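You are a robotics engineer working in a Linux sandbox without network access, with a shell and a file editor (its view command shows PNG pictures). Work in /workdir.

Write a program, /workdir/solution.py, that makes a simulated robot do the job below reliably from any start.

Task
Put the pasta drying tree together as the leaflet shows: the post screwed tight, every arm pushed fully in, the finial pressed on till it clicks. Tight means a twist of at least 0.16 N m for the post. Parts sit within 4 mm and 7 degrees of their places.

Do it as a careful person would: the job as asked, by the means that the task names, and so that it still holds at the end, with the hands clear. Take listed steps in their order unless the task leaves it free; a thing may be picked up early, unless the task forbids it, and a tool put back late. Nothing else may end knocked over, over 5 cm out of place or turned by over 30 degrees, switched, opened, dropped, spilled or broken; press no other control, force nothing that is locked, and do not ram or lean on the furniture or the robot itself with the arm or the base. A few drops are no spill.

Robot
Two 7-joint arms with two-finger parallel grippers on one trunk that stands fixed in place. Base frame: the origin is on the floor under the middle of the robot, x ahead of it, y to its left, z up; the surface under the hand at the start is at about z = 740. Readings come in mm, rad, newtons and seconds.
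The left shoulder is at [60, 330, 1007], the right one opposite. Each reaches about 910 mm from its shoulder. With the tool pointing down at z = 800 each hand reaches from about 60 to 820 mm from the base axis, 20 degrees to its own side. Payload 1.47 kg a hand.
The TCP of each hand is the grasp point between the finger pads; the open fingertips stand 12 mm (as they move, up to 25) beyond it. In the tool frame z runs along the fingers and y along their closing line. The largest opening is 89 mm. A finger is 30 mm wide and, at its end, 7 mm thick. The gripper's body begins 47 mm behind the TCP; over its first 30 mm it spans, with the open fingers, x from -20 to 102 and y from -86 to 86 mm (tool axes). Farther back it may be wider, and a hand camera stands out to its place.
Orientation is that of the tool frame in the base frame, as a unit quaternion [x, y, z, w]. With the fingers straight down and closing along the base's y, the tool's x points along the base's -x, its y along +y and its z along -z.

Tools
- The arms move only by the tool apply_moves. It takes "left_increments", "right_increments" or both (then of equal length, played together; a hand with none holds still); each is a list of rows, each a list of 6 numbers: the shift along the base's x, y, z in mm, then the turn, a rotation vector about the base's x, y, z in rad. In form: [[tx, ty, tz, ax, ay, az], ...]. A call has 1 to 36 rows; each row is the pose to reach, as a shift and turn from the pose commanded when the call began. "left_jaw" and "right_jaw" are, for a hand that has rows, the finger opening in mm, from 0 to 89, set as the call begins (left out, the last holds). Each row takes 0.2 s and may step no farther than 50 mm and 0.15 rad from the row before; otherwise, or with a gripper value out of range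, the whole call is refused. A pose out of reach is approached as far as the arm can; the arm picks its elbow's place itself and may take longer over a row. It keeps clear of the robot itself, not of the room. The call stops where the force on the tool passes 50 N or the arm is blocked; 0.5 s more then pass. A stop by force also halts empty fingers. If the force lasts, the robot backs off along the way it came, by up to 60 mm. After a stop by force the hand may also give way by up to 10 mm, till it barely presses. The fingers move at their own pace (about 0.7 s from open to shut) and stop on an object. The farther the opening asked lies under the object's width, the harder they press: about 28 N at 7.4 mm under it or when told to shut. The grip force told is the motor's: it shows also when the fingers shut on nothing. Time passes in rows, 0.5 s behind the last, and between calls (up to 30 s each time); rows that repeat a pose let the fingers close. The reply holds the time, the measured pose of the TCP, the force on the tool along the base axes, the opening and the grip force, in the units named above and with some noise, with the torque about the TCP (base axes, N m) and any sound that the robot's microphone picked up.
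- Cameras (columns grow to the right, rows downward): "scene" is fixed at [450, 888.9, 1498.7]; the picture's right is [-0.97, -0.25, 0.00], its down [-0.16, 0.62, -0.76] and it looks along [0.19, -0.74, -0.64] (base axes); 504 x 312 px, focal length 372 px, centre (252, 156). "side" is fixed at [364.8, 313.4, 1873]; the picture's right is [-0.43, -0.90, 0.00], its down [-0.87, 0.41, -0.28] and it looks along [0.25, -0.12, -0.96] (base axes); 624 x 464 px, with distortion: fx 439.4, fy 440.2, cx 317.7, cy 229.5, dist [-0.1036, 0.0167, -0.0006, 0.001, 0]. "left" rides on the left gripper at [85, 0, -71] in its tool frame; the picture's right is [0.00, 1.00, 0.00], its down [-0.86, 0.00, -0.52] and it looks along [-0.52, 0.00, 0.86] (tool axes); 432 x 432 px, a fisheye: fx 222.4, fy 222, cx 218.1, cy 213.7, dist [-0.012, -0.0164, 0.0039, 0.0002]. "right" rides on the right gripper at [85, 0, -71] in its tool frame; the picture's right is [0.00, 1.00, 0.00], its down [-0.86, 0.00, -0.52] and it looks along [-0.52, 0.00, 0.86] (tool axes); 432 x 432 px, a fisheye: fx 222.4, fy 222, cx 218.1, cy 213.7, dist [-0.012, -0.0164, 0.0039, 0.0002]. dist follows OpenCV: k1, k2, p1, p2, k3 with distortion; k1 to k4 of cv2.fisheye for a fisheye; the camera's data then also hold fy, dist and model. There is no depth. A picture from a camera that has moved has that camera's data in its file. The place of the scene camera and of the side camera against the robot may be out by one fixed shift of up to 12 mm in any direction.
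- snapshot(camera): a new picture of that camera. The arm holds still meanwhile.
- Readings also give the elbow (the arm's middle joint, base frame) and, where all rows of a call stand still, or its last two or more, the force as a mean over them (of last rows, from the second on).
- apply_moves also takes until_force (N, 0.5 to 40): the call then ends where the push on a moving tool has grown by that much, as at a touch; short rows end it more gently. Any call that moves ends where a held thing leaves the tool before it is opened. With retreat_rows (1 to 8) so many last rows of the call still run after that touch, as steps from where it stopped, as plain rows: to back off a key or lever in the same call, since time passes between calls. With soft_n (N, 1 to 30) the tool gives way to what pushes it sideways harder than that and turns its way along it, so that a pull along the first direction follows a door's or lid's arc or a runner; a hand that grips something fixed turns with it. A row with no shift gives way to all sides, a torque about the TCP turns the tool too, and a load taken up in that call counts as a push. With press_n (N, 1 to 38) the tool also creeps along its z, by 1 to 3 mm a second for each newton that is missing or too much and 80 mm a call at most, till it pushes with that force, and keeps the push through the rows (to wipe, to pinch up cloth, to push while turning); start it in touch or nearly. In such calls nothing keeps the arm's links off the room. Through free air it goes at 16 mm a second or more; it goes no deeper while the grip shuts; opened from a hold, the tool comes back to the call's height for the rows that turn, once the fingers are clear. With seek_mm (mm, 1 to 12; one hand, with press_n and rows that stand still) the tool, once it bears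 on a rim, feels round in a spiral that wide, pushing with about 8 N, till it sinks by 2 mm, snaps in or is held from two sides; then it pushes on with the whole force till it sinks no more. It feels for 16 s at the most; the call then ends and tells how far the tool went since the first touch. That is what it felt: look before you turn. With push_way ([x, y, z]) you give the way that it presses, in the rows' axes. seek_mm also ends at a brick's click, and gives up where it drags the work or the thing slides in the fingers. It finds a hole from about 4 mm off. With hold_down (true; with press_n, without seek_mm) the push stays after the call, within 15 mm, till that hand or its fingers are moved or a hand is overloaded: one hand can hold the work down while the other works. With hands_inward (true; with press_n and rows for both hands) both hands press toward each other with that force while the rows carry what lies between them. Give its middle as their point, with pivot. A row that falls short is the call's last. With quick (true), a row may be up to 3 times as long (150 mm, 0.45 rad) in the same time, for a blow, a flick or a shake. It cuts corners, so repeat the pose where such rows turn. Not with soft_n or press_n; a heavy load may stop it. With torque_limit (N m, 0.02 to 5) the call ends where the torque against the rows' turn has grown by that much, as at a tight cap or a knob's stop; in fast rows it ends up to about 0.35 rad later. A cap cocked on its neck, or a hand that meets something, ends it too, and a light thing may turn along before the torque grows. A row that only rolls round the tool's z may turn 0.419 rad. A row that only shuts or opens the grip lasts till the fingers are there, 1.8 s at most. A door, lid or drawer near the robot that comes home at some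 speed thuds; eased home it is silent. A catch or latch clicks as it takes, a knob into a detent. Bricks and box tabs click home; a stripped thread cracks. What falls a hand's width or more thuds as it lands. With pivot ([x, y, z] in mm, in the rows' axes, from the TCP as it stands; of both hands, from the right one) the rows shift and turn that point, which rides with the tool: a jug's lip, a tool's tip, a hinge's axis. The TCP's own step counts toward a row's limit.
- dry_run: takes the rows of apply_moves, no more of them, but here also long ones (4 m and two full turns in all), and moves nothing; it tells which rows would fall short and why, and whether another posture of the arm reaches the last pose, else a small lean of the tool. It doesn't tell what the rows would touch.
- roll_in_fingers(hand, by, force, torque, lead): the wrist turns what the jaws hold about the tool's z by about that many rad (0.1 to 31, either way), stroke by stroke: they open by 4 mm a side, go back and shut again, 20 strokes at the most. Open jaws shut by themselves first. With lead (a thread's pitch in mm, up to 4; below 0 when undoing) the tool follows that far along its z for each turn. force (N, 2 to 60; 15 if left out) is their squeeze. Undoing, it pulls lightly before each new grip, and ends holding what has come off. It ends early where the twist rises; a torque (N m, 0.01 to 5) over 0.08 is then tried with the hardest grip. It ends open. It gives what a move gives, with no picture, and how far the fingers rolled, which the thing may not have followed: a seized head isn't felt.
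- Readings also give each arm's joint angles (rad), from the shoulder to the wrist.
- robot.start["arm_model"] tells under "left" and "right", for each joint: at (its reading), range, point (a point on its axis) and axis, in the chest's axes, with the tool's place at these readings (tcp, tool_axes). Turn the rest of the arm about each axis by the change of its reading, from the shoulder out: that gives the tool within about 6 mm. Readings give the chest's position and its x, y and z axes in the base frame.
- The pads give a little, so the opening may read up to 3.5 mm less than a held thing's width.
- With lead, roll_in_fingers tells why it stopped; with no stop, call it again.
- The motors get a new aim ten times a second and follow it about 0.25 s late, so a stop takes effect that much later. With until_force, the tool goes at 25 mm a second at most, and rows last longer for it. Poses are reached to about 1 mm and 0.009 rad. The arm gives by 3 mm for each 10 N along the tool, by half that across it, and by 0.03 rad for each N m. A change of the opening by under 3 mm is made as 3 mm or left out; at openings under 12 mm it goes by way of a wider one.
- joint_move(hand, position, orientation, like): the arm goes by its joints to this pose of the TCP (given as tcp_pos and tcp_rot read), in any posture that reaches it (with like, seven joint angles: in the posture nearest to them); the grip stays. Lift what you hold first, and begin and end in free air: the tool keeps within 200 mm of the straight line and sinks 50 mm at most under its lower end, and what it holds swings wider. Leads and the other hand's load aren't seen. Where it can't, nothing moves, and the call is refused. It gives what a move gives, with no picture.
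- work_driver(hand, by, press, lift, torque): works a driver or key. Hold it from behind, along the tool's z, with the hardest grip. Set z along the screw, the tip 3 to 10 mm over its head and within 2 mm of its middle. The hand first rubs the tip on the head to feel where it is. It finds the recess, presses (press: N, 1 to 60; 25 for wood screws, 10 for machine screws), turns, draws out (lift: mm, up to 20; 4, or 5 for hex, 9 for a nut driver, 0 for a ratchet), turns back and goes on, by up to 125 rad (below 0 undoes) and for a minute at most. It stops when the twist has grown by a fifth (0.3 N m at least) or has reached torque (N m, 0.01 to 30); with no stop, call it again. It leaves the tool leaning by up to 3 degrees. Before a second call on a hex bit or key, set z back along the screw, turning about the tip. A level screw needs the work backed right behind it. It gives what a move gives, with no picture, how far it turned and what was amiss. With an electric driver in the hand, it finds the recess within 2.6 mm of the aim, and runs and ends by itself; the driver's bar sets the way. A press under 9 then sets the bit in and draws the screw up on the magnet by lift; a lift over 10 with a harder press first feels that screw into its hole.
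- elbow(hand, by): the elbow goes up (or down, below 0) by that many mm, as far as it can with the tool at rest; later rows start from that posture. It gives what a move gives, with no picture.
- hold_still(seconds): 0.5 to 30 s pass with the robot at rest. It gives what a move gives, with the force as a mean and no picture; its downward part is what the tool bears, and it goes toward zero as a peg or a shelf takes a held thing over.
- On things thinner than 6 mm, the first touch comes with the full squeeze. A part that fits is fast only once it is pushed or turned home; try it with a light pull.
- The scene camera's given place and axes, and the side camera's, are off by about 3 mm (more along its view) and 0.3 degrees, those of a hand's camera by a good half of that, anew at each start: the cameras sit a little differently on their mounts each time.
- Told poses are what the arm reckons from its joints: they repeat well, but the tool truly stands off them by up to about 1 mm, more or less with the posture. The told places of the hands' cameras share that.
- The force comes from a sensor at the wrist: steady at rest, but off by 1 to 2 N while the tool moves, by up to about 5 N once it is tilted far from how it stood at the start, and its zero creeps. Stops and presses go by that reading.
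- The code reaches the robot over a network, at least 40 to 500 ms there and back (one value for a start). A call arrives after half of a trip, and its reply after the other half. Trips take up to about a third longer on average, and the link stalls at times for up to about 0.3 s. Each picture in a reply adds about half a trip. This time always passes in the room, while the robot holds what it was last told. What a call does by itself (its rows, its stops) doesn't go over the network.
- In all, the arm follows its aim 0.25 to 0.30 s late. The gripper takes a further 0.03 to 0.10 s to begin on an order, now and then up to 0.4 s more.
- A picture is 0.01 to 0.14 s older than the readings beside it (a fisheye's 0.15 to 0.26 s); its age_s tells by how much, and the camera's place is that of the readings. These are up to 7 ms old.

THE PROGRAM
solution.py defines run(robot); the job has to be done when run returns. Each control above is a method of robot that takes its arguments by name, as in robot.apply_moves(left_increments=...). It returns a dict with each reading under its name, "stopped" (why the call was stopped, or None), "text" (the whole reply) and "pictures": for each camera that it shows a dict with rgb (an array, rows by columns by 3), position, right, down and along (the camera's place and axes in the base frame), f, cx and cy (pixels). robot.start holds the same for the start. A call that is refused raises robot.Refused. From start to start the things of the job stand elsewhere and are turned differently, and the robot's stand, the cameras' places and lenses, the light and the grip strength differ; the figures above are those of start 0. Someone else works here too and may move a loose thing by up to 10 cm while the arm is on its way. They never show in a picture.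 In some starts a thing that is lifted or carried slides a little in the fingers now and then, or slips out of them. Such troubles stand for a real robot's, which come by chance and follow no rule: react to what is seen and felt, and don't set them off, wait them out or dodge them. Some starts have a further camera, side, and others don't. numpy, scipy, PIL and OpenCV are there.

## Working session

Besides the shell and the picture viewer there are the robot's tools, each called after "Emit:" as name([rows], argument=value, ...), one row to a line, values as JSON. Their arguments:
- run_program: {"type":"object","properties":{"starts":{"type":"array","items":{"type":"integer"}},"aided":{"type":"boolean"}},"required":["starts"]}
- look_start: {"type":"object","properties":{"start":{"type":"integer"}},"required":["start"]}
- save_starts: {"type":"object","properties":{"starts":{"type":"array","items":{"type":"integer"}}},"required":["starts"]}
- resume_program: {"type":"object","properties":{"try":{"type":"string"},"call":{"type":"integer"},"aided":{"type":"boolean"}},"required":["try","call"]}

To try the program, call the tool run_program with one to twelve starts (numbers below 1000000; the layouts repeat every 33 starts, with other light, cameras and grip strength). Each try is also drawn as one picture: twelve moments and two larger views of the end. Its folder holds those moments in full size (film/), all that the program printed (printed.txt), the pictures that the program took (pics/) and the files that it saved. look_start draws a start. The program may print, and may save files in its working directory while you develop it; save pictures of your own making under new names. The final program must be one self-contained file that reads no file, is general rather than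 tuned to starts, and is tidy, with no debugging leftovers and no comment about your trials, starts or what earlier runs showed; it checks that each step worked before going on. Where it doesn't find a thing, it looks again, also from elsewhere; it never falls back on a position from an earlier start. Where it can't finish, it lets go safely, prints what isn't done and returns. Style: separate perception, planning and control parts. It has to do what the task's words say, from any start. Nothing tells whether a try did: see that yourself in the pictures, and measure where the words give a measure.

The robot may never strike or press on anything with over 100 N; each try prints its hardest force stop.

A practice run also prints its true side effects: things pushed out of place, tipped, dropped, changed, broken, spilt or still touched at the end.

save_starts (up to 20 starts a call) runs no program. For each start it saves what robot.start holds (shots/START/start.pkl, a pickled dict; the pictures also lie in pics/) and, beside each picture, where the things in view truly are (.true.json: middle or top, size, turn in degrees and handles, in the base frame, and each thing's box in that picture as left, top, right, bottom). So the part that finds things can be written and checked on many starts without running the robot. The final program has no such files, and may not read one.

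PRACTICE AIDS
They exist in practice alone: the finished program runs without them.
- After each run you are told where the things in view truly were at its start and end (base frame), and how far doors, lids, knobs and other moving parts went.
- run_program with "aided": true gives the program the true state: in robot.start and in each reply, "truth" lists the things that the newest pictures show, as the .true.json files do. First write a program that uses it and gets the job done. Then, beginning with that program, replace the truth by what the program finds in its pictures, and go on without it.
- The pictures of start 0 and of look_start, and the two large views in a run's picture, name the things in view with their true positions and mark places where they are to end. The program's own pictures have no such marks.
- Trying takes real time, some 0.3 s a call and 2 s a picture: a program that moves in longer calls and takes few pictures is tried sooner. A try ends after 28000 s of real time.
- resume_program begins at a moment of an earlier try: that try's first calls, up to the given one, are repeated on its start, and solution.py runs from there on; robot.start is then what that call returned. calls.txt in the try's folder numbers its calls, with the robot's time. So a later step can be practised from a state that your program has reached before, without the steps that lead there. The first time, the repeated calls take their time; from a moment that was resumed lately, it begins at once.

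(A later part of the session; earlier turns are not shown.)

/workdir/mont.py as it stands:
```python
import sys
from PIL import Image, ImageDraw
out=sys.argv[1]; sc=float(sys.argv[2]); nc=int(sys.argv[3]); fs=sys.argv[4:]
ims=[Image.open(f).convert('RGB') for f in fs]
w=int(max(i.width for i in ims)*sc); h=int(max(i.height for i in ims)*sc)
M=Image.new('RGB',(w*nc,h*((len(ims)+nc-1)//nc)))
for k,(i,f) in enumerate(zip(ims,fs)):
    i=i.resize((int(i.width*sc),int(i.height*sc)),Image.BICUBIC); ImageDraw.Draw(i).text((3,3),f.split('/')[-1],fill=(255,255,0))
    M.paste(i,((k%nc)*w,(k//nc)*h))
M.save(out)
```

View /workdir/v/g114.png

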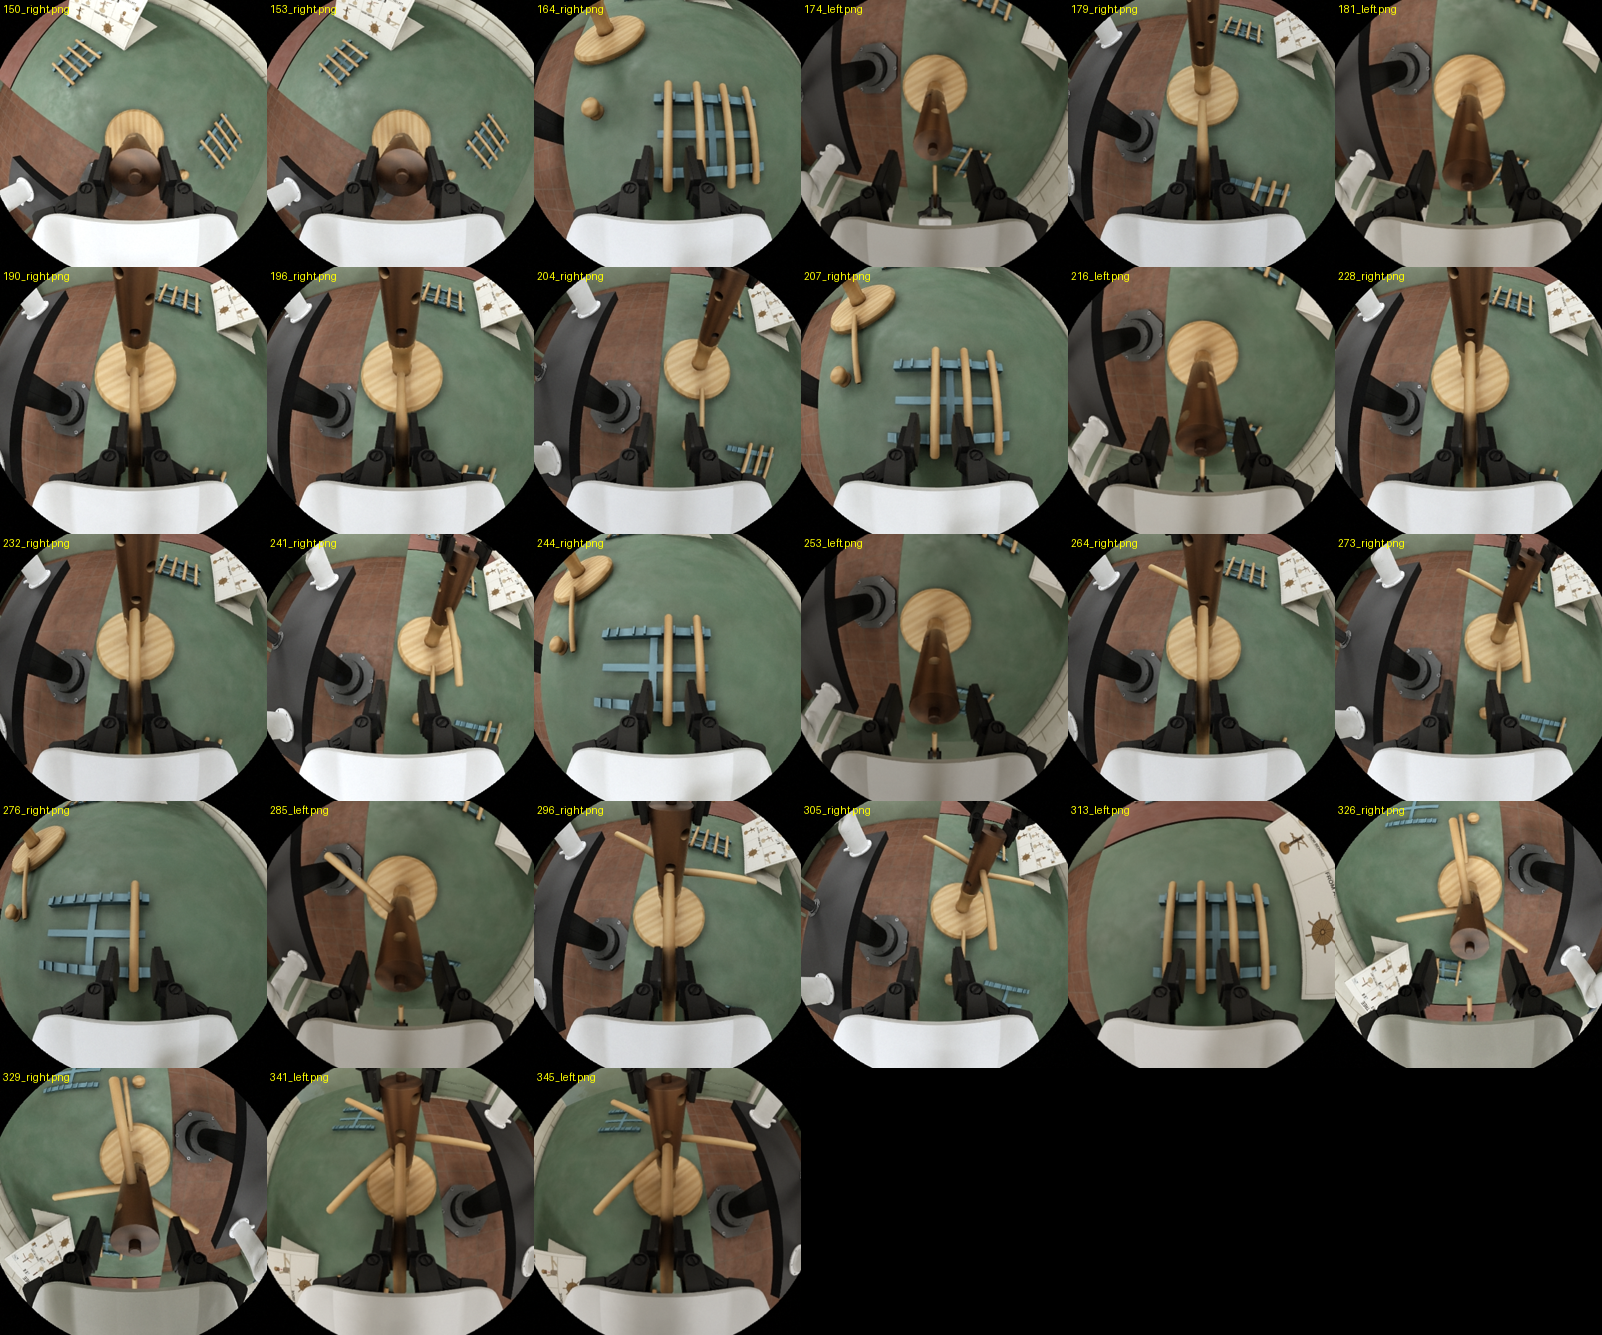

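```bash
cd /workdir; grep -n "def \|^class " src/b_perception.py; sed -n '/def locate_arm/,$p' src/b_perception.py
```

```text
5:class View:
8:    def __init__(self, picture):
24:    def colour_maps(rgb):
56:    def project(self, points):
73:    def read(self, name, pixels):
81:    def pixel_size(self, points):
84:    def hide_balls(self, balls):
92:    def masked(self, layers):
105:    def outline(self, cloud):
117:    def normals(self, loop):
124:    def contour(self, clouds):
138:    def edges(self, name, points, normals, reach, least):
157:def freedom(shifts=(), turns=()):
162:def align(views, contour, pivot, ways, measure, least=0.06, reaches=(7, 4, 2.5, 2.5), swell=0.7):
170:    def move():
197:def fit_part(views, shape, pose, ways, pivot=None, span=(-np.inf, np.inf)):
199:    def contour(view, *move):
213:def right_way_round(views, shape, pose):
226:def fit_resting(views, shape, pose):
239:def fit_in_space(views, shape, pose):
257:def find_camera_place(pictures):
273:    def contour(view, _, shift):
283:def match(views, shape, middles, axes):
318:def search(views, shape, spots, height, lying, count=1):
328:    def scores(points, turns):
350:def grid(x_range, y_range, step):
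354:def spots_around(point, radius):
358:def find_parts(views, shape, spots, height, lying, count=1):
365:def find_table_edges(views):
386:def find_leaflet(views):
396:    def whiteness(points):
411:def head_surface(pose, angles, heights):
417:def find_hole_pattern(view, pose):
442:def fit_hole(view, pose, hole, heading):
449:    def fit(rise):
450:        def contour(view, rotation, shift):
461:def find_arm_pattern(views, world):
473:def find_arm_sides(view, pose):
480:def find_arm_end(view, pose):
496:class Eyes:
499:    def __init__(self, robot, hands, world):
502:    def hand_view(self, hand, picture=None):
509:    def fixed_view(self, camera):
514:    def apart(self, views, part):
521:        def layers(view):
533:    def learn_room(self):
549:    def colours(self, views, part):
555:    def shows(self, view, part):
560:    def is_gone(self, views, part):
564:    def confirm(self, views):
581:    def search(self, views):
601:    def sightings(self, views, shape, spots, count, astray):
615:    def is_vacant(self, shape, pose):
622:    def note(self, part, pose):
631:    def find_near(self, view, part, radius):
644:    def follow(self, view, part):
654:    def triangulate(self, views, part):
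665:    def measure_slide(self, hand, view):
677:    def fit_held(hand, views, shape, spreads, span):
686:    def measure_held(self, hand, view):
691:    def measure_held_arm(self, hand, view, touched):
701:    def measure_head(self, view, ways, above=-1.0):
711:    def measure_holes(self, view):
718:    def measure_hole(self, view, hole):
730:    def measure_arms(self, views):
736:    def locate_arm(self, view, arm):
743:    def sees_in_hole(self, view, arm):
746:    def survey(self, view):
    def locate_arm(self, view, arm):
        """A fitted arm's pose, from its sides and its end; None unless both show."""
        view = self.apart([view], arm)[0]
        pose = find_arm_sides(view, arm.pose)
        end = pose and find_arm_end(view, pose)
        return None if end is None else pose.shifted(end * pose.axis)

    def sees_in_hole(self, view, arm):
        return find_arm_sides(self.apart([view], arm)[0], arm.pose) is not None

    def survey(self, view):
        """From above: centre the tree on its arms, and tell how far each of those in sight stands out."""
        world = self.world
        self.measure_arms([view])
        poses = {arm: pose for arm in world.fitted_arms() if (pose := self.locate_arm(view, arm))}
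        if len(poses) < 4:
            return {}
        outward = np.array([arm.pose.axis for arm in poses])
        for _ in range(5):
            offsets = np.array([pose.foot - arm.pose.foot for arm, pose in poses.items()])
            out = (offsets * outward).sum(1)
            own = out - np.clip(out - np.median(out), -2, 2)        # what a shift of the tree does not explain
            world.place_tree(world.base.pose.foot + (offsets - own[:, None] * outward).mean(0))
        return {arm: arm.stands_out(pose) for arm, pose in poses.items()}
```

```bash
cd /workdir; R=runs/040_start114/pics; python3 mont.py v/h114.png 1.2 3 $R/179_right.png $R/190_right.png $R/196_right.png $R/204_right.png $R/228_right.png $R/232_right.png; sed -n 125,185p runs/040_start114/calls.txt | tr '\n' ';'; cat $R/190_right.json; cat dev/common.py
```

```text
125 233.5 s apply_moves;126 239.1 s apply_moves;127 240.2 s apply_moves;128 241.5 s apply_moves;129 242.7 s apply_moves;130 246.7 s joint_move;131 249.4 s joint_move;132 250.7 s apply_moves;133 251.8 s apply_moves;134 251.9 s snapshot;135 253.1 s apply_moves;136 257.0 s apply_moves;137 258.2 s apply_moves;138 259.3 s apply_moves;139 260.8 s apply_moves;140 262.7 s joint_move;141 265.9 s joint_move;142 267.1 s apply_moves;143 267.2 s snapshot;144 268.4 s apply_moves;145 271.1 s apply_moves;146 273.2 s apply_moves;147 273.3 s snapshot;148 275.5 s apply_moves;149 275.7 s snapshot;150 276.9 s apply_moves;151 279.1 s apply_moves;152 280.7 s apply_moves;153 284.2 s apply_moves;154 285.1 s apply_moves;155 287.1 s apply_moves;156 288.6 s apply_moves;157 288.7 s snapshot;158 289.9 s apply_moves;159 293.4 s apply_moves;160 295.0 s apply_moves;161 296.5 s apply_moves;162 297.6 s apply_moves;163 297.7 s snapshot;164 298.9 s apply_moves;165 302.9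 s apply_moves;166 304.5 s apply_moves;167 305.6 s apply_moves;168 306.9 s apply_moves;169 308.7 s apply_moves;170 308.9 s snapshot;171 310.9 s joint_move;172 312.0 s apply_moves;173 312.1 s snapshot;174 313.4 s apply_moves;175 317.2 s apply_moves;176 318.5 s apply_moves;177 319.5 s apply_moves;178 321.0 s apply_moves;179 322.3 s joint_move;180 323.3 s apply_moves;181 323.5 s snapshot;182 324.7 s apply_moves;183 325.9 s apply_moves;184 327.5 s apply_moves;185 330.8 s apply_moves;{"position": [552.0, -134.4, 1038.9], "right": [0.9971, 0.0767, -0.0018], "down": [0.0741, -0.9687, -0.2372], "along": [-0.02, 0.2364, -0.9714], "f": 222.4, "cx": 218.1, "cy": 213.7, "fy": 222.0, "dist": [-0.012, -0.0164, 0.0039, 0.0002], "model": "fisheye", "age_s": 0.186}import os,sys,json,pickle,glob,time
import numpy as np
from PIL import Image
np.set_printoptions(precision=2,suppress=True,linewidth=200)
import types
S=types.ModuleType('S'); sys.modules['S']=S
for f in sorted(glob.glob('/workdir/src/[a-e]_*.py')): exec(compile(open(f).read(),f,'exec'),S.__dict__)
globals().update({k:v for k,v in S.__dict__.items() if not k.startswith('__')})
def start(s): return pickle.load(open(f'/workdir/shots/{s}/start.pkl','rb'))
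def things(s):
    T={}
    for f in sorted(glob.glob(f'/workdir/shots/{s}/pics/*.true.json')):
        for t in json.load(open(f))['things']: T[(t['name'],tuple(t['centre']))]=t
    return list(T.values())
def tool(d,h): return Rotation.from_quat(d[h+'_tcp_rot']).as_matrix(),np.array(d[h+'_tcp_pos'],float)
def pic(f):
    f=f.replace('.png',''); p=json.load(open(f+'.json')); p['rgb']=np.array(Image.open(f+'.png').convert('RGB')); return p
NAMES={'round tree base':BASE,'post':POST,'drilled head':HEAD,'ball finial':FINIAL,'dowel arm':DOWEL}
def tpose(t):
    sh=NAMES[t['name']]; c=np.array(t['centre'],float)
    if t['tilt']<10 and sh is not DOWEL: return Pose(at_height(c,t['foot_top_z'][0]),UP)
    a=level(np.radians(t['yaw'])); return Pose(c-a*sh.length/2,a)
def overlay(rgb,v,items,size=120,sc=3,gain=1.3,at=None):
    im=cv2.resize(np.clip(rgb*gain,0,255).astype(np.uint8),None,fx=sc,fy=sc,interpolation=cv2.INTER_CUBIC)
    for (shp,q,col) in items:
        P,N=v.contour(shp.clouds(q))
        for u in v.project(P): cv2.circle(im,tuple(((u+.5)*sc-.5).round().astype(int).tolist()),1,col,-1)
    if size is None: return im
    shp,q,_=items[0]; c=(v.project(q.point(shp.length/2) if at is None else at)*sc).astype(int); h=size*sc//2
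    im=np.pad(im,((h,h),(h,h),(0,0))); c=np.clip(c,0,[im.shape[1]-2*h,im.shape[0]-2*h]); return im[c[1]:c[1]+2*h,c[0]:c[0]+2*h]
def sheet(ims,nc,out='/workdir/v/m.png'):
    h=max(i.shape[0] for i in ims); w=max(i.shape[1] for i in ims); M=np.zeros((h*((len(ims)+nc-1)//nc),w*nc,3),np.uint8)
    for k,i in enumerate(ims): M[k//nc*h:k//nc*h+i.shape[0],k%nc*w:k%nc*w+i.shape[1]]=i
    Image.fromarray(M).save(out)
def handview(d,h,P=None):
    P=P or d['pictures'][h]; R,p=tool(d,h); e=find_camera_place([(P,R,p,88.7)])
    v=View(P); v.position=p+R@e; v.hide_balls(place_balls(np.vstack([finger_balls(88.7),BODY_BALLS]),R,p)); return v
```

View /workdir/v/h114.png

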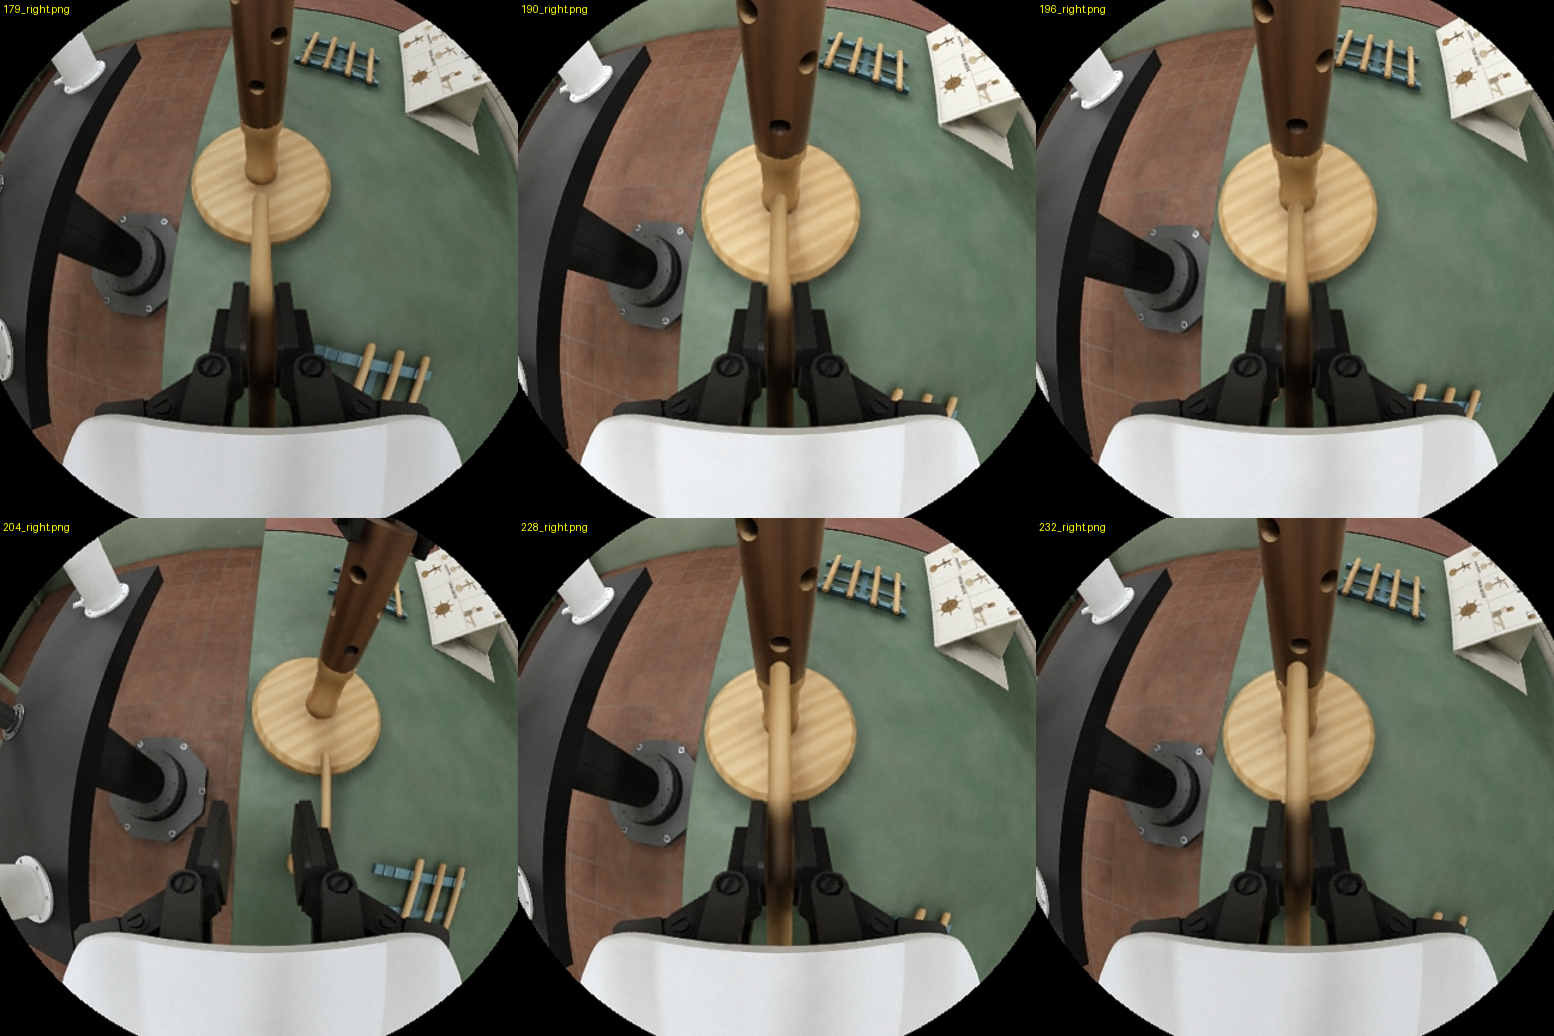

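```bash
cd /workdir; sed -n 1,256p src/b_perception.py
```

```text
# =============================================================================
# Perception
# =============================================================================

class View:
    """One picture: its projection, its colour classes, and what is hidden in it."""

    def __init__(self, picture):
        left, _, right = np.linalg.svd(np.array([picture[key] for key in ("right", "down", "along")], float))
        self.axes = left @ right
        self.position = np.array(picture["position"], float)
        self.focal = np.array([picture["f"], picture.get("fy", picture["f"])])
        self.centre = np.array([picture["cx"], picture["cy"]]) - 0.5
        self.fisheye = picture.get("model") == "fisheye"
        self.dist = np.array(picture.get("dist", np.zeros(5)), float)
        rgb = picture["rgb"].astype(np.float32) + 2
        self.clear = np.ones(rgb.shape[:2], np.float32)
        if self.fisheye:
            rows, columns = np.indices(self.clear.shape)
            self.clear[np.hypot(columns - self.centre[0], rows - self.centre[1]) > 1.1 * self.focal[0]] = 0
        self.maps = self.colour_maps(rgb)

    @staticmethod
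    def colour_maps(rgb):
        """Colour measures relative to the table, which is the greenest large thing in view."""
        smooth = cv2.GaussianBlur(rgb, (0, 0), 0.7)
        tint = np.log(smooth[..., ::2] / smooth[..., 1:2])
        lit = (smooth[..., 1] > 35) & (smooth.max(-1) < 250)
        tints, greens = tint[lit][::5], smooth[lit][::5, 1]
        like = tints.sum(1) <= np.percentile(tints.sum(1), 15)
        for _ in range(4):
            table = np.median(tints[like], 0)
            distance = length(tints - table)
            like = distance <= max(0.08, distance.min())
        table_green = np.median(greens[like])
        red, blue = np.moveaxis(tint - table, -1, 0)
        light = np.log(smooth[..., 1] / table_green)
        warm = red - blue
        dark = ramp(warm, 0.4, 0.6) * ramp(light, -0.3, -0.6) * ramp(red, 0.25, 0.4)
        ground = ramp(warm, 0.28, 0.14) * ramp(red, 0.13, 0.07)
        maps = {
            "pale": ramp(warm, 0.14, 0.28) * ramp(red, 0.07, 0.15) * ramp(light, -1.3, -0.9) * (1 - dark),
            "dark": dark,
            "around pale": ground,
            "around dark": 1 - dark,
            "table": ground * ramp(blue, 0.16, 0.09),
            "white": ramp(light, 0.15, 0.35) * ramp(warm, 0.2, 0.1) * ramp(red, 0.02, 0.08),
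            "pale edge": (rgb[..., 0] - rgb[..., 2] * np.exp(table[0] - table[1])) / table_green,
            "bright edge": rgb @ (1, 1, -1.4 * np.exp(table[0] - table[1])) / table_green,
            "dark edge": (rgb[..., 0] * np.exp(-table[0]) - 1.8 * rgb[..., 1]) / table_green,
            "gloom": -rgb.mean(-1) / table_green,
            "shade": -np.log(rgb.mean(-1) + 4),
        }
        return {name: image.astype(np.float32) for name, image in maps.items()}

    def project(self, points):
        x, y, z = np.moveaxis((points - self.position) @ self.axes.T, -1, 0)
        k = self.dist
        if self.fisheye:
            off = np.hypot(x, y) + 1e-9
            angle = np.minimum(np.arctan2(off, z), 1.5)
            a2 = angle * angle
            scale = angle * (1 + a2 * (k[0] + a2 * (k[1] + a2 * (k[2] + a2 * k[3])))) / off
            x, y = x * scale, y * scale
        else:
            x, y = x / np.maximum(z, 1), y / np.maximum(z, 1)
            r2 = np.minimum(x * x + y * y, 1.5)
            scale = 1 + r2 * (k[0] + r2 * (k[1] + r2 * k[4]))
            x, y = (x * scale + 2 * k[2] * x * y + k[3] * (r2 + 2 * x * x),
                    y * scale + 2 * k[3] * x * y + k[2] * (r2 + 2 * y * y))
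        return np.stack([x, y], -1) * self.focal + self.centre

    def read(self, name, pixels):
        """A colour measure at these pixels, and whether each of them is in sight."""
        flat = pixels.reshape(-1, 2).astype(np.float32)
        grid = np.resize(flat, (len(flat) // 1024 + 1, 1024, 2))
        value, clear = (cv2.remap(image, grid, None, cv2.INTER_LINEAR).ravel()[:len(flat)]
                        for image in (self.maps[name], self.clear))
        return value.reshape(pixels.shape[:-1]), clear.reshape(pixels.shape[:-1]) > 0.99

    def pixel_size(self, points):
        return length(points - self.position) / self.focal[0]

    def hide_balls(self, balls):
        distances = length(balls[:, :3] - self.position)
        ahead = (balls[:, :3] - self.position) @ self.axes[2] > 0
        for ball, distance in zip(balls[ahead], distances[ahead]):
            if distance > ball[3]:
                radius = self.focal[0] * np.arcsin(ball[3] / distance) + 2
                cv2.circle(self.clear, tuple(int(v) for v in self.project(ball[:3])), int(radius), 0, -1)

    def masked(self, layers):
        """The same view with more of it hidden. layers: (convex piece, whether to hide it), from back to front."""
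        clear = np.ones_like(self.clear)
        for cloud, hide in layers:
            if ((cloud - self.position) @ self.axes[2]).max() > 0:
                loop = np.round(self.project(self.outline(cloud))).astype(np.int32)
                cv2.fillPoly(clear, [loop], float(not hide))
                if hide:
                    cv2.polylines(clear, [loop], True, 0, 2 if self.fisheye else 12)    # a fixed camera is farther off
        view = copy.copy(self)
        view.clear = self.clear * clear
        return view

    def outline(self, cloud):
        """Points on the contour of a convex piece, in order and about three pixels apart."""
        rays = unit(cloud - self.position)
        middle = unit(rays.mean(0))
        local = rays @ frame(middle, self.axes[1])
        flat = local[:, :2] / np.maximum(local[:, 2:], 0.05)
        hull = cv2.convexHull(flat.astype(np.float32), returnPoints=False)[:, 0]
        hull = np.append(hull, hull[0])
        run = np.append(0, np.cumsum(length(np.diff(rays[hull], axis=0)))) * self.focal[0]
        stops = np.linspace(0, run[-1], max(24, int(run[-1] / 3)), endpoint=False)
        return np.column_stack([np.interp(stops, run, column) for column in cloud[hull].T])

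    def normals(self, loop):
        """The pixels of a closed contour and its outward normals in the picture."""
        pixels = self.project(loop)
        along = unit(np.roll(pixels, -1, 0) - np.roll(pixels, 1, 0))
        normals = along[:, ::-1] * (1, -1)
        return pixels, normals * np.sign(np.sum(normals * (pixels - pixels.mean(0))))

    def contour(self, clouds):
        """Points and normals of the common contour of several convex pieces."""
        loops = [self.outline(cloud) for cloud in clouds]
        polygons = [self.project(loop).astype(np.float32) for loop in loops]
        points, normals = [], []
        for index, loop in enumerate(loops):
            pixels, outward = self.normals(loop)
            free = [all(cv2.pointPolygonTest(polygon, tuple(pixel), False) < 0
                        for other, polygon in enumerate(polygons) if other != index)
                    for pixel in pixels + 1.5 * outward]
            points.append(loop[free])
            normals.append(outward[free])
        return np.vstack(points), np.vstack(normals)

    def edges(self, name, points, normals, reach, least):
        """How far along each normal a measure drops; whether it does; whether that is in sight."""
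        steps = np.arange(-reach - 2.5, reach + 2.6, 0.5)
        pixels = self.project(points)
        along = normals[:, None, ::-1] * (1, -1)
        line = pixels[:, None] + steps[:, None] * normals[:, None]
        value, clear = self.read(name, np.stack([line - along, line, line + along]))
        value, clear = value.mean(0), clear.all(0)
        drop = value[:, 3:-7] - value[:, 7:-3]
        usable = clear[:, :-10] & clear[:, 5:-5] & clear[:, 10:]
        best = np.argmax(drop * usable * np.exp(-0.5 * (steps[5:-5] / reach) ** 2), 1)
        rows = np.arange(len(points))
        window = best[:, None] + np.arange(11)
        slope = np.maximum(-np.diff(value[rows[:, None], window]), 0) ** 2 + 1e-12
        offsets = (slope * (steps[window[:, 1:]] - 0.25)).sum(1) / slope.sum(1)
        in_sight = usable[:, usable.shape[1] // 2]
        return offsets, in_sight & usable[rows, best] & (drop[rows, best] > least), in_sight


def freedom(shifts=(), turns=()):
    """The ways in which a fit may move a thing: vectors as long as the spread expected."""
    return np.array([np.append(v, np.zeros(3)) for v in shifts] + [np.append(np.zeros(3), v) for v in turns])


def align(views, contour, pivot, ways, measure, least=0.06, reaches=(7, 4, 2.5, 2.5), swell=0.7):
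    """Move a contour onto the edges in the views; blur may swell or shrink it by some pixels.

    contour(view, rotation, shift) gives its points and normals after a rigid move.
    Returns the move, and the share of the contour in sight that then lies on edges.
    """
    amounts = np.zeros(len(ways) + 1)

    def move():
        step = amounts[:-1] @ ways
        rotation = turn(step[3:])
        return rotation, pivot + step[:3] - rotation @ pivot

    for reach in reaches:
        slopes, errors, in_sight = [], [], 0
        for view in views:
            points, normals = contour(view, *move())
            offsets, found, seen = view.edges(measure, points, normals, reach, least)
            in_sight += seen.sum()
            points, normals = points[found], normals[found]
            drift = ways[:, None, :3] + np.cross(ways[:, None, 3:], points - pivot)
            flow = (view.project(points + 1e-3 * drift) - view.project(points)) / 1e-3
            slopes.append(np.column_stack([(flow * normals).sum(-1).T, np.full(len(points), swell)]))
            errors.append(offsets[found] - swell * amounts[-1])
        slopes, errors = np.vstack(slopes), np.concatenate(errors)
        step = np.zeros(len(amounts))
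        for scale in np.geomspace(reach, max(0.5, reach / 6), 8):
            weights = 0.5 / (1 + ((errors - slopes @ step) / scale) ** 2) ** 2
            step = np.linalg.solve(slopes.T * weights @ slopes + np.eye(len(amounts)),
                                   slopes.T * weights @ errors - amounts)
        amounts += step
    agreeing = (np.abs(errors - slopes @ step) < 1.2).sum()
    return *move(), agreeing / in_sight if agreeing >= 10 else 0.0


def fit_part(views, shape, pose, ways, pivot=None, span=(-np.inf, np.inf)):
    """A part's pose refined on its outline within a span of its length, and the share that bears it out."""
    def contour(view, *move):
        moved = pose.moved(*move)
        points, normals = view.contour(shape.clouds(moved))
        along = (points - moved.foot) @ moved.axis
        within = (along > span[0]) & (along < span[1])
        return points[within], normals[within]

    pivot = pose.point(shape.length / 2) if pivot is None else pivot
    reach = np.clip(7 / min(view.pixel_size(pivot) for view in views), 7, 14)
    rotation, shift, share = align(views, contour, pivot, ways, shape.colour + " edge",
                                   reaches=(reach, 0.6 * reach, 3.5, 2.5, 2.5))
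    return pose.moved(rotation, shift), share


def right_way_round(views, shape, pose):
    """How clearly a lying part's pin shows at its top and not at its foot, from -1 to 1."""
    if pose.upright or shape.body == shape.length:
        return 0.0
    out = np.linspace(3, shape.length - shape.body - 2, 6)
    points, votes = pose.point(np.array([shape.body + out, -out])), []
    for view in views:
        view = view.masked((cloud, True) for cloud in shape.clouds(pose)[:-1])
        colour, seen = view.read(shape.colour, view.project(points))
        votes.append(((2 * colour - 1) * seen).sum(1) / (seen.sum(1) + 0.5) @ (0.5, -0.5))
    return np.mean(votes)


def fit_resting(views, shape, pose):
    """Refine a part that keeps its height and its slope, trying it turned round too; gives a score of up to 2."""
    poses, fits = [pose], []
    if shape is FINIAL and not pose.upright:
        poses += [pose.turned(angle * UP, shape.length / 2) for angle in np.radians(np.arange(30, 360, 30))]
    elif shape is not DOWEL and not pose.upright:
        poses += [pose.reversed(span) for span in sorted({shape.body, shape.length})]
    for pose in poses:
        pose, share = fit_part(views, shape, pose, freedom([10 * X, 10 * Y], [] if pose.upright else [0.15 * UP]))
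        fits.append((share + match(views, shape, pose.point(shape.length / 2)[None], pose.axis[None])[0], share, pose))
    return max(fits, key=lambda fit: fit[0] + 0.03 * (fit is fits[0]) + 0.2 * right_way_round(views, shape, fit[2]))


def fit_in_space(views, shape, pose):
    """Refine a part whose height and slope are in doubt from two views; gives the share that bears it out too."""
    fits, middle = [], pose.point(shape.length / 2)
    ray = middle - views[0].position
    slopes = [] if pose.upright else [0.1 * UP, 0.12 * unit(np.cross(UP, pose.axis))]
    for height in TABLE + shape.radius + np.arange(0, 40, 7) if slopes else [middle[2]]:
        start = pose.shifted(ray * (height - middle[2]) / ray[2])
        fits.append(fit_part(views, shape, start, freedom(8 * np.eye(3), slopes)))
    pose, share = max(fits, key=lambda fit: fit[1])
    middle = pose.point(shape.length / 2)
    for height, lying in RESTING[shape]:
        off, slope = abs(middle[2] - height), abs(pose.axis[2])
        if lying != pose.upright and (off < 2.5 and slope < 0.04 if lying else off < 7):
            axis = level(heading_of(pose.axis)) if lying else UP
            pose = Pose(at_height(middle, height) - shape.length / 2 * axis, axis)
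    return pose, share
```

```bash
cd /workdir; sed -n 405,735p src/b_perception.py; cat dev/replay.py dev/ed.py
```

```text
        score = on * (1 - front) * (1 - 0.9 * ends)
        if score.max() > best[0]:
            best = (score.max(), (middles[score.argmax()], heading))
    return best[1]


def head_surface(pose, angles, heights):
    """Points on the upright head, and the surface's normals there."""
    normals = level(angles) @ turn_onto(UP, pose.axis).T
    return pose.point(heights) + HEAD.radius * normals, normals


def find_hole_pattern(view, pose):
    """The heading of the head's lowest hole, and how far it stands out from the other headings."""
    step = np.radians(2.5)
    angles, heights = np.meshgrid(np.arange(144) * step, np.arange(18.0, 160.0))
    points, normals = head_surface(pose, angles, heights)
    shade, seen = view.read("shade", view.project(points))
    seen &= (unit(view.position - points) * normals).sum(-1) > 0.25
    shade = np.ma.array(shade, mask=~seen)
    # The grain runs lengthwise, so each line of the surface is measured against its own trend.
    shade -= np.ma.median(shade, 0)
    trend = np.ma.median(shade, 1)
    rows = ~np.ma.getmaskarray(trend)
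    if rows.sum() < 30:
        return 0.0, 0.0
    shade -= np.polyval(np.polyfit(heights[rows, 0], trend[rows], 2), heights)
    marked = ramp(np.abs(shade.filled(0)), 0.1, 0.3) - 0.35 * seen
    mouths = np.zeros(angles.shape)
    for height, angle in zip(HOLE_HEIGHTS, HOLE_ANGLES):
        mouths += np.hypot(heights - height, HEAD.radius * wrap(angles - angle)) < HOLE_RADIUS
    scores = np.array([(marked * np.roll(mouths, index, 1)).sum() for index in range(144)])
    best = scores.argmax()
    others = scores[np.abs(wrap((np.arange(144) - best) * step)) > 0.5]
    return best * step, (scores[best] - max(others.max(), 0)) / (mouths.sum() / 8)


def fit_hole(view, pose, hole, heading):
    """A hole's heading, how much higher it looks than it should, and the share of its upper edge that shows."""
    around = np.linspace(0, 2 * np.pi, 48, endpoint=False)
    mouth, _ = head_surface(pose, heading + np.arcsin(HOLE_RADIUS * np.cos(around) / HEAD.radius),
                            HOLE_HEIGHTS[hole] + HOLE_RADIUS * np.sin(around))
    upper, pivot = np.sin(around) > 0.1, pose.point(HOLE_HEIGHTS[hole])

    def fit(rise):
        def contour(view, rotation, shift):
            loop = mouth @ rotation.T + shift + rise * UP
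            return loop[upper], view.normals(loop)[1][upper]

        rotation, shift, share = align([view], contour, pivot, freedom([2 * UP], [0.15 * pose.axis]),
                                       "shade", 0.08, swell=0.3)
        return heading + turn_vector(rotation) @ pose.axis, rise + (rotation @ pivot + shift - pivot)[2], share

    return max(map(fit, (0, 4, -3)), key=lambda found: found[2])


def find_arm_pattern(views, world):
    """The heading of the head's lowest hole from the arms fitted so far, and how well each arm shows."""
    headings = np.radians(np.arange(0, 360, 1.5))
    scores = []
    for arm in world.fitted_arms():
        outward = level(headings + HOLE_ANGLES[arm.hole])
        middles = world.on_axis(arm.pose.foot[2]) + (ARM_START + DOWEL.length / 2) * outward
        scores.append(match(views, DOWEL, middles, outward))
    best = np.argmax(np.mean(scores, 0) - 0.04 * np.abs(wrap(headings - world.hole_heading)))
    return headings[best], np.array(scores)[:, best]


def find_arm_sides(view, pose):
    """A fitted arm's pose, set right across its length; None if its sides do not show."""
    pose, share = fit_part([view], FITTED_DOWEL, pose, freedom([3 * np.cross(UP, pose.axis)], [0.04 * UP]),
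                           pose.point(HOLE_DEPTH / 2), (HOLE_DEPTH + 5, DOWEL.length - 8))
    return pose if share > 0.6 else None


def find_arm_end(view, pose):
    """How much farther out than in this pose an arm ends, or None if its end does not show."""
    out = np.arange(-30, 35, 0.25)
    sight = unit(pose.point(DOWEL.length) - view.position)
    across = np.cross(sight, pose.axis)
    strip = pose.point(DOWEL.length + out)[:, None] + np.outer((-11, -2, 0, 2, 11), unit(across))
    value, seen = view.read("bright edge", view.project(strip))
    ridge, seen = value[:, 1:4].mean(1) - value[:, ::4].mean(1), seen.all(1)
    inner = ridge[seen & (out < -6)]
    if len(inner) < 16 or np.median(inner) < 0.1:
        return None
    end = out[np.argmax(np.cumsum((ridge - np.median(inner) / 2) * seen))]
    rim = 3.7 * abs(sight @ pose.axis) / length(across)         # seen aslant, it reaches beyond the axis's end
    return end - rim if seen[np.abs(out - end) < 6].all() else None


class Eyes:
    """Takes pictures, and keeps what is known of the world true to them."""

    def __init__(self, robot, hands, world):
        self.robot, self.hands, self.world = robot, hands, world

    def hand_view(self, hand, picture=None):
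        view = View(picture or hand.picture())
        view.position = hand.position + hand.rotation @ hand.camera_place
        own = np.vstack([finger_balls(hand.opening), BODY_BALLS])
        view.hide_balls(np.vstack([place_balls(own, hand.rotation, hand.position), hand.other.balls()]))
        return view

    def fixed_view(self, camera):
        view = View(self.robot.snapshot(camera=camera)["pictures"][camera])
        view.hide_balls(np.vstack([hand.balls() for hand in self.hands]))
        return view

    def apart(self, views, part):
        """The views with the known parts hidden that would be taken for this one or stand before it."""
        world = self.world
        for hand in self.hands:
            if hand.part:
                hand.part.pose = hand.held_pose

        def layers(view):
            before = part.pose is None
            for other in sorted(world.parts("loose", "fitted", "held"), key=lambda other: (
                    other.state == "held", other is not world.base,
                    -length((other.middle - view.position)[:2]).round(1), other.middle[2])):
                in_the_way = before and other is not world.base
                hide = other is not part and (in_the_way or other.shape.colour == part.shape.colour)
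                before |= other is part
                yield from ((cloud, hide) for cloud in other.clouds())

        return [view.masked(layers(view)) for view in views]

    def learn_room(self):
        """From the lookouts: how the hands' cameras sit, and where the table and the leaflet are."""
        start, views = self.robot.start, []
        for hand in self.hands:
            picture = hand.picture()
            shots = [(picture, hand.rotation, hand.position, hand.opening)]
            if hand.side in start["pictures"]:
                shots.append((start["pictures"][hand.side],
                              Rotation.from_quat(start[hand.side + "_tcp_rot"]).as_matrix(),
                              np.array(start[hand.side + "_tcp_pos"]), start[hand.side + "_gripper_width"]))
            hand.camera_place = find_camera_place(shots)
            views.append(self.hand_view(hand, picture))
        self.world.front, self.world.wall, self.world.slope = find_table_edges(views)
        self.world.leaflet = find_leaflet(views)
        return views

    def colours(self, views, part):
        """How much of a part's colour shows at those points of its axis that are in sight."""
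        points = part.pose.point(np.linspace(0.1, 0.9, 12) * part.shape.length)
        readings = [view.read(part.shape.colour, view.project(points)) for view in self.apart(views, part)]
        return np.concatenate([colour[seen] for colour, seen in readings])

    def shows(self, view, part):
        """Whether enough of a part's outline is in sight to measure it."""
        view = self.apart([view], part)[0]
        return view.edges(part.shape.colour + " edge", *view.contour(part.clouds()), 7, 0)[2].mean() > 0.25

    def is_gone(self, views, part):
        colours = self.colours(views, part)
        return len(colours) > 3 and colours.mean() < 0.5

    def confirm(self, views):
        """Forget the places of parts that are seen not to be there."""
        world = self.world
        for part in world.parts("loose"):
            score = match(self.apart(views, part), part.shape, part.middle[None], part.pose.axis[None])[0]
            if part.doubted and part.astray:
                world.mirages.append((part.shape, part.middle))
            if part.doubted or (score < 0.45 and self.is_gone(views, part)):
                part.pose, part.doubted = None, False
        head = world.head
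        if head.astray and head in world.tree() and not world.fitted_arms() and self.is_gone(views, head):
            head.lose()
            world.turn_head(None)
        if world.base.pose is None:
            for part in world.parts("fitted"):
                part.pose = None

    def search(self, views):
        """Look for the parts whose places are not known; tells whether all are known then."""
        world = self.world
        reach = 860 if any(part.astray for part in world.kit) else 640
        spots = grid((250, 1200), (-reach, reach + 1), 5.0).reshape(-1, 2)
        spots = spots[world.inside_table(spots) > 0]
        if world.leaflet is not None:
            edge, heading = world.leaflet
            local = (spots - edge[:2]) @ turn(heading * UP)[:2, :2]
            spots = spots[(local[:, 0] < 0) | (np.abs(local[:, 1]) > LEAFLET_WIDTH / 2 + 40)]
        for shape in RESTING:
            lost = [part for part in world.kit if part.shape is shape and part.pose is None and part.state == "loose"]
            astray = any(part.astray for part in lost)
            for pose in self.sightings(self.apart(views, lost[0]), shape, spots, len(lost), astray) if lost else ():
                if lost and self.is_vacant(shape, pose):
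                    part = lost.pop()
                    part.astray = astray
                    self.note(part, pose)
        return all(part.pose is not None for part in world.kit)

    def sightings(self, views, shape, spots, count, astray):
        """Likely poses of parts of one shape, best first. Places that have misled before count for less."""
        world, found = self.world, []
        for rank, way in enumerate(RESTING[shape] if astray else RESTING[shape][:1]):
            if rank > 1 and shape is not DOWEL:
                if world.base.pose is None:
                    break
                spots = spots[length(spots - world.base.middle[:2]) < BASE.radius]
            for score, pose in find_parts(views, shape, spots, *way, count + astray):
                misled = sum(other is shape and length(middle - pose.point(shape.length / 2)) < 40
                             for other, middle in world.mirages)
                found.append((score - 0.05 * rank - 0.3 * misled, pose))
        return [pose for score, pose in sorted(found, key=lambda item: -item[0]) if score > 1.15]

    def is_vacant(self, shape, pose):
        middle = pose.point(shape.length / 2)
        ball = np.append(middle, min(shape.radius, 12))
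        return all(solid.gap(ball) > (-10 if other.shape is BASE else -4)
                   and (other.shape is not shape or length((other.middle - middle)[:2]) > 15)
                   for other in self.world.parts("loose", "fitted") for solid in other.solids(0))

    def note(self, part, pose):
        world = self.world
        part.pose = pose
        if part is world.base:
            world.place_tree(pose.foot)
        elif part.shape is DOWEL and not part.astray:
            world.slots = [slot for slot in world.slots
                           if length(slot.point(DOWEL.length / 2) - part.middle) > 20] + [pose]

    def find_near(self, view, part, radius):
        """Measure a loose part at or around its last place; tells whether it was found."""
        views, shape = self.apart([view], part), part.shape
        score, share, pose = fit_resting(views, shape, part.pose)
        if share < 0.85:
            found = find_parts(views, shape, spots_around(part.middle, radius), part.middle[2], not part.pose.upright)
            if found and found[0][0] > score + 0.05:
                score, pose = found[0]
            if score < 1.1 and share < 0.7:
                return False
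        self.note(part, pose.reversed(shape.length) if shape is DOWEL and pose.axis @ part.pose.axis < 0 else pose)
        return True

    def follow(self, view, part):
        """Measure a loose part from close by, and see whether others in view have been moved."""
        if self.shows(view, part) and not self.find_near(view, part, 20):
            part.doubted = True
            raise Setback(f"the {part.shape.name} is not where it was")
        for other in self.world.parts("loose"):
            if other is not part and other.shape is not DOWEL and length(other.middle - view.position) < 420:
                if self.is_gone([view], other):
                    self.find_near(view, other, 120)

    def triangulate(self, views, part):
        """Measure how a part has come to rest."""
        starts = [part.pose] if self.find_near(views[0], part, 35) else []
        views, shape = self.apart(views, part), part.shape
        for way in RESTING[shape][:2] if shape is not DOWEL else ():
            starts += [pose for _, pose in find_parts(views, shape, spots_around(part.middle, 45), *way)]
        fits = [fit_in_space(views, shape, start) for start in starts]
        pose, share = max(fits, key=lambda fit: fit[1] + 0.03 * (fit is fits[0]), default=(None, 0.0))
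        if share > 0.5:
            part.pose = pose

    def measure_slide(self, hand, view):
        """See whether a part that is held upright has slid down between the pads by more than a little."""
        before, start, fits = hand.in_hand, hand.held_pose, []
        for guess in (0, 6, 12, 18):
            hand.in_hand = before.shifted(-guess * before.axis)
            pose, share = fit_part(self.apart([view], hand.part), hand.part.shape, hand.held_pose,
                                   freedom([(4 if guess else 0.5) * start.axis, 0.5 * hand.rotation[:, 1]]))
            fits.append((share - 0.1 * (guess > 0), (start.foot - pose.foot) @ start.axis))
        share, slide = max(fits)
        hand.in_hand = before.shifted(-slide * before.axis) if share > 0.35 and slide > 3.5 else before

    @staticmethod
    def fit_held(hand, views, shape, spreads, span):
        """Refine a hold, which may be off along the part, across it and in pitch; tells whether that was clear."""
        (x, y, z), axis, (along, across, pitch) = hand.rotation.T, hand.held_pose.axis, spreads
        ways = freedom([along * axis, 0.4 * y, across * np.cross(axis, y)], [pitch * y, 0.005 * x, 0.005 * z])
        pose, share = fit_part(views, shape, hand.held_pose, ways, hand.position, (-1, span))
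        if share > 0.5:
            hand.in_hand = pose.seen_from(hand.rotation, hand.position)
        return share > 0.5

    def measure_held(self, hand, view):
        """Measure how an upright part sits between the pads."""
        self.measure_slide(hand, view)
        self.fit_held(hand, self.apart([view], hand.part), hand.part.shape, (2.5, 2.5, 0.04), np.inf)

    def measure_held_arm(self, hand, view, touched):
        """Measure a held arm's tip. One picture cannot tell a sag from a slide, unless a touch has told the slide."""
        before, spreads = hand.in_hand, (0.3, 1.0, 0.06) if touched else (2.5, 0.3, 0.006)
        for sag in (0, 0.09, 0.18) if touched else (0,):
            hand.in_hand = before.moved(turn(-sag * Y), np.zeros(3))
            if (self.fit_held(hand, self.apart([view], hand.part), DOWEL, spreads, 30)
                    or self.fit_held(hand, [view], LIT_DOWEL, spreads, 30)):
                return
        hand.in_hand = before

    def measure_head(self, view, ways, above=-1.0):
        """Measure where the fitted head stands, from its outline above this height."""
        head = self.world.head
        pose, share = fit_part(self.apart([view], head), HEAD, head.pose, freedom(ways), span=(above, np.inf))
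        if share > 0.45:
            self.world.place_tree(pose.foot)
        elif self.is_gone([view], head):
            self.world.base.doubted = True
            raise Setback("the head is not where it was")

    def measure_holes(self, view):
        """Find which way the holes of the bare head face; tells whether that was clear."""
        heading, margin = find_hole_pattern(self.apart([view], self.world.head)[0], self.world.head.pose)
        if margin > 0.4:
            self.world.turn_head(heading)
        return margin > 0.4

    def measure_hole(self, view, hole):
        """Measure which way a hole faces; returns how much higher it looks than it should."""
        world = self.world
        heading, rise, share = fit_hole(self.apart([view], world.head)[0], world.head.pose, hole,
                                        world.hole_heading + HOLE_ANGLES[hole])
        if share < 0.5:
            world.arms_doubted = bool(world.fitted_arms())
            world.turn_head(world.hole_heading if world.arms_doubted else None)
            raise Setback("the next hole is not where it should be")
        world.turn_head(heading - HOLE_ANGLES[hole])
        return rise

    def measure_arms(self, views):
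        """Find which way the fitted arms point."""
        heading, scores = find_arm_pattern(views, self.world)
        if scores.mean() > 0.2:
            self.world.turn_head(heading)

# python3 replay.py RUN n1 n2 ... : replays with the run's own solution.py and draws the fits made after those calls
import sys,types,cv2,numpy as np
from common import overlay,sheet
run=sys.argv[1]; want=[int(a) for a in sys.argv[2:] if a.isdigit()]; opt=dict(a.split('=') for a in sys.argv[2:] if '=' in a)
src=open(f'/workdir/runs/{run}/solution.py').read().split('exec(compile(open("/workdir/dev/hooks.py")')[0]
M=types.ModuleType('M'); sys.modules['M']=M; exec(compile(src,'sol','exec'),M.__dict__); exec(compile(open('/workdir/dev/hooks.py').read(),'hooks','exec'),M.__dict__)
M._T['logfile']='/tmp/replay.log'; ims=[]; keep=[]
def show(n,views,shape,pose,r):
    if n in want and (shape.name==opt.get('shape',shape.name)) and not M._quiet[0]:
        v=views[0]; rgb=M._T['pic']['rgb']*(0.45+0.55*v.clear[...,None]); keep.append((n,v,shape,pose,r))
        ims.append(overlay(rgb,v,[(shape,r[0],(0,255,0)),(shape,pose,(255,0,255))],int(opt.get('size',200)),int(opt.get('sc',2)),at=r[0].point(float(opt['at'])) if 'at' in opt else None))
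M._T['show']=show
job=None
try:
    job=M.Job(M._Rec(None,run,max(want))); job.work()
except SystemExit as e: print(e)
if ims: sheet(ims,int(opt.get('nc',4)))
class Ed:
    def __init__(s,p): s.p='/workdir/'+p
    def __call__(s,a,b):
        t=open(s.p).read(); assert t.count(a)>=1,('MISSING',a); open(s.p,'w').write(t.replace(a,b))
A,B,C,D,E,H,M=(Ed(p) for p in ('src/a_model.py','src/b_perception.py','src/c_planning.py','src/d_control.py','src/e_task.py','dev/hooks.py','dev/mock.py'))
```

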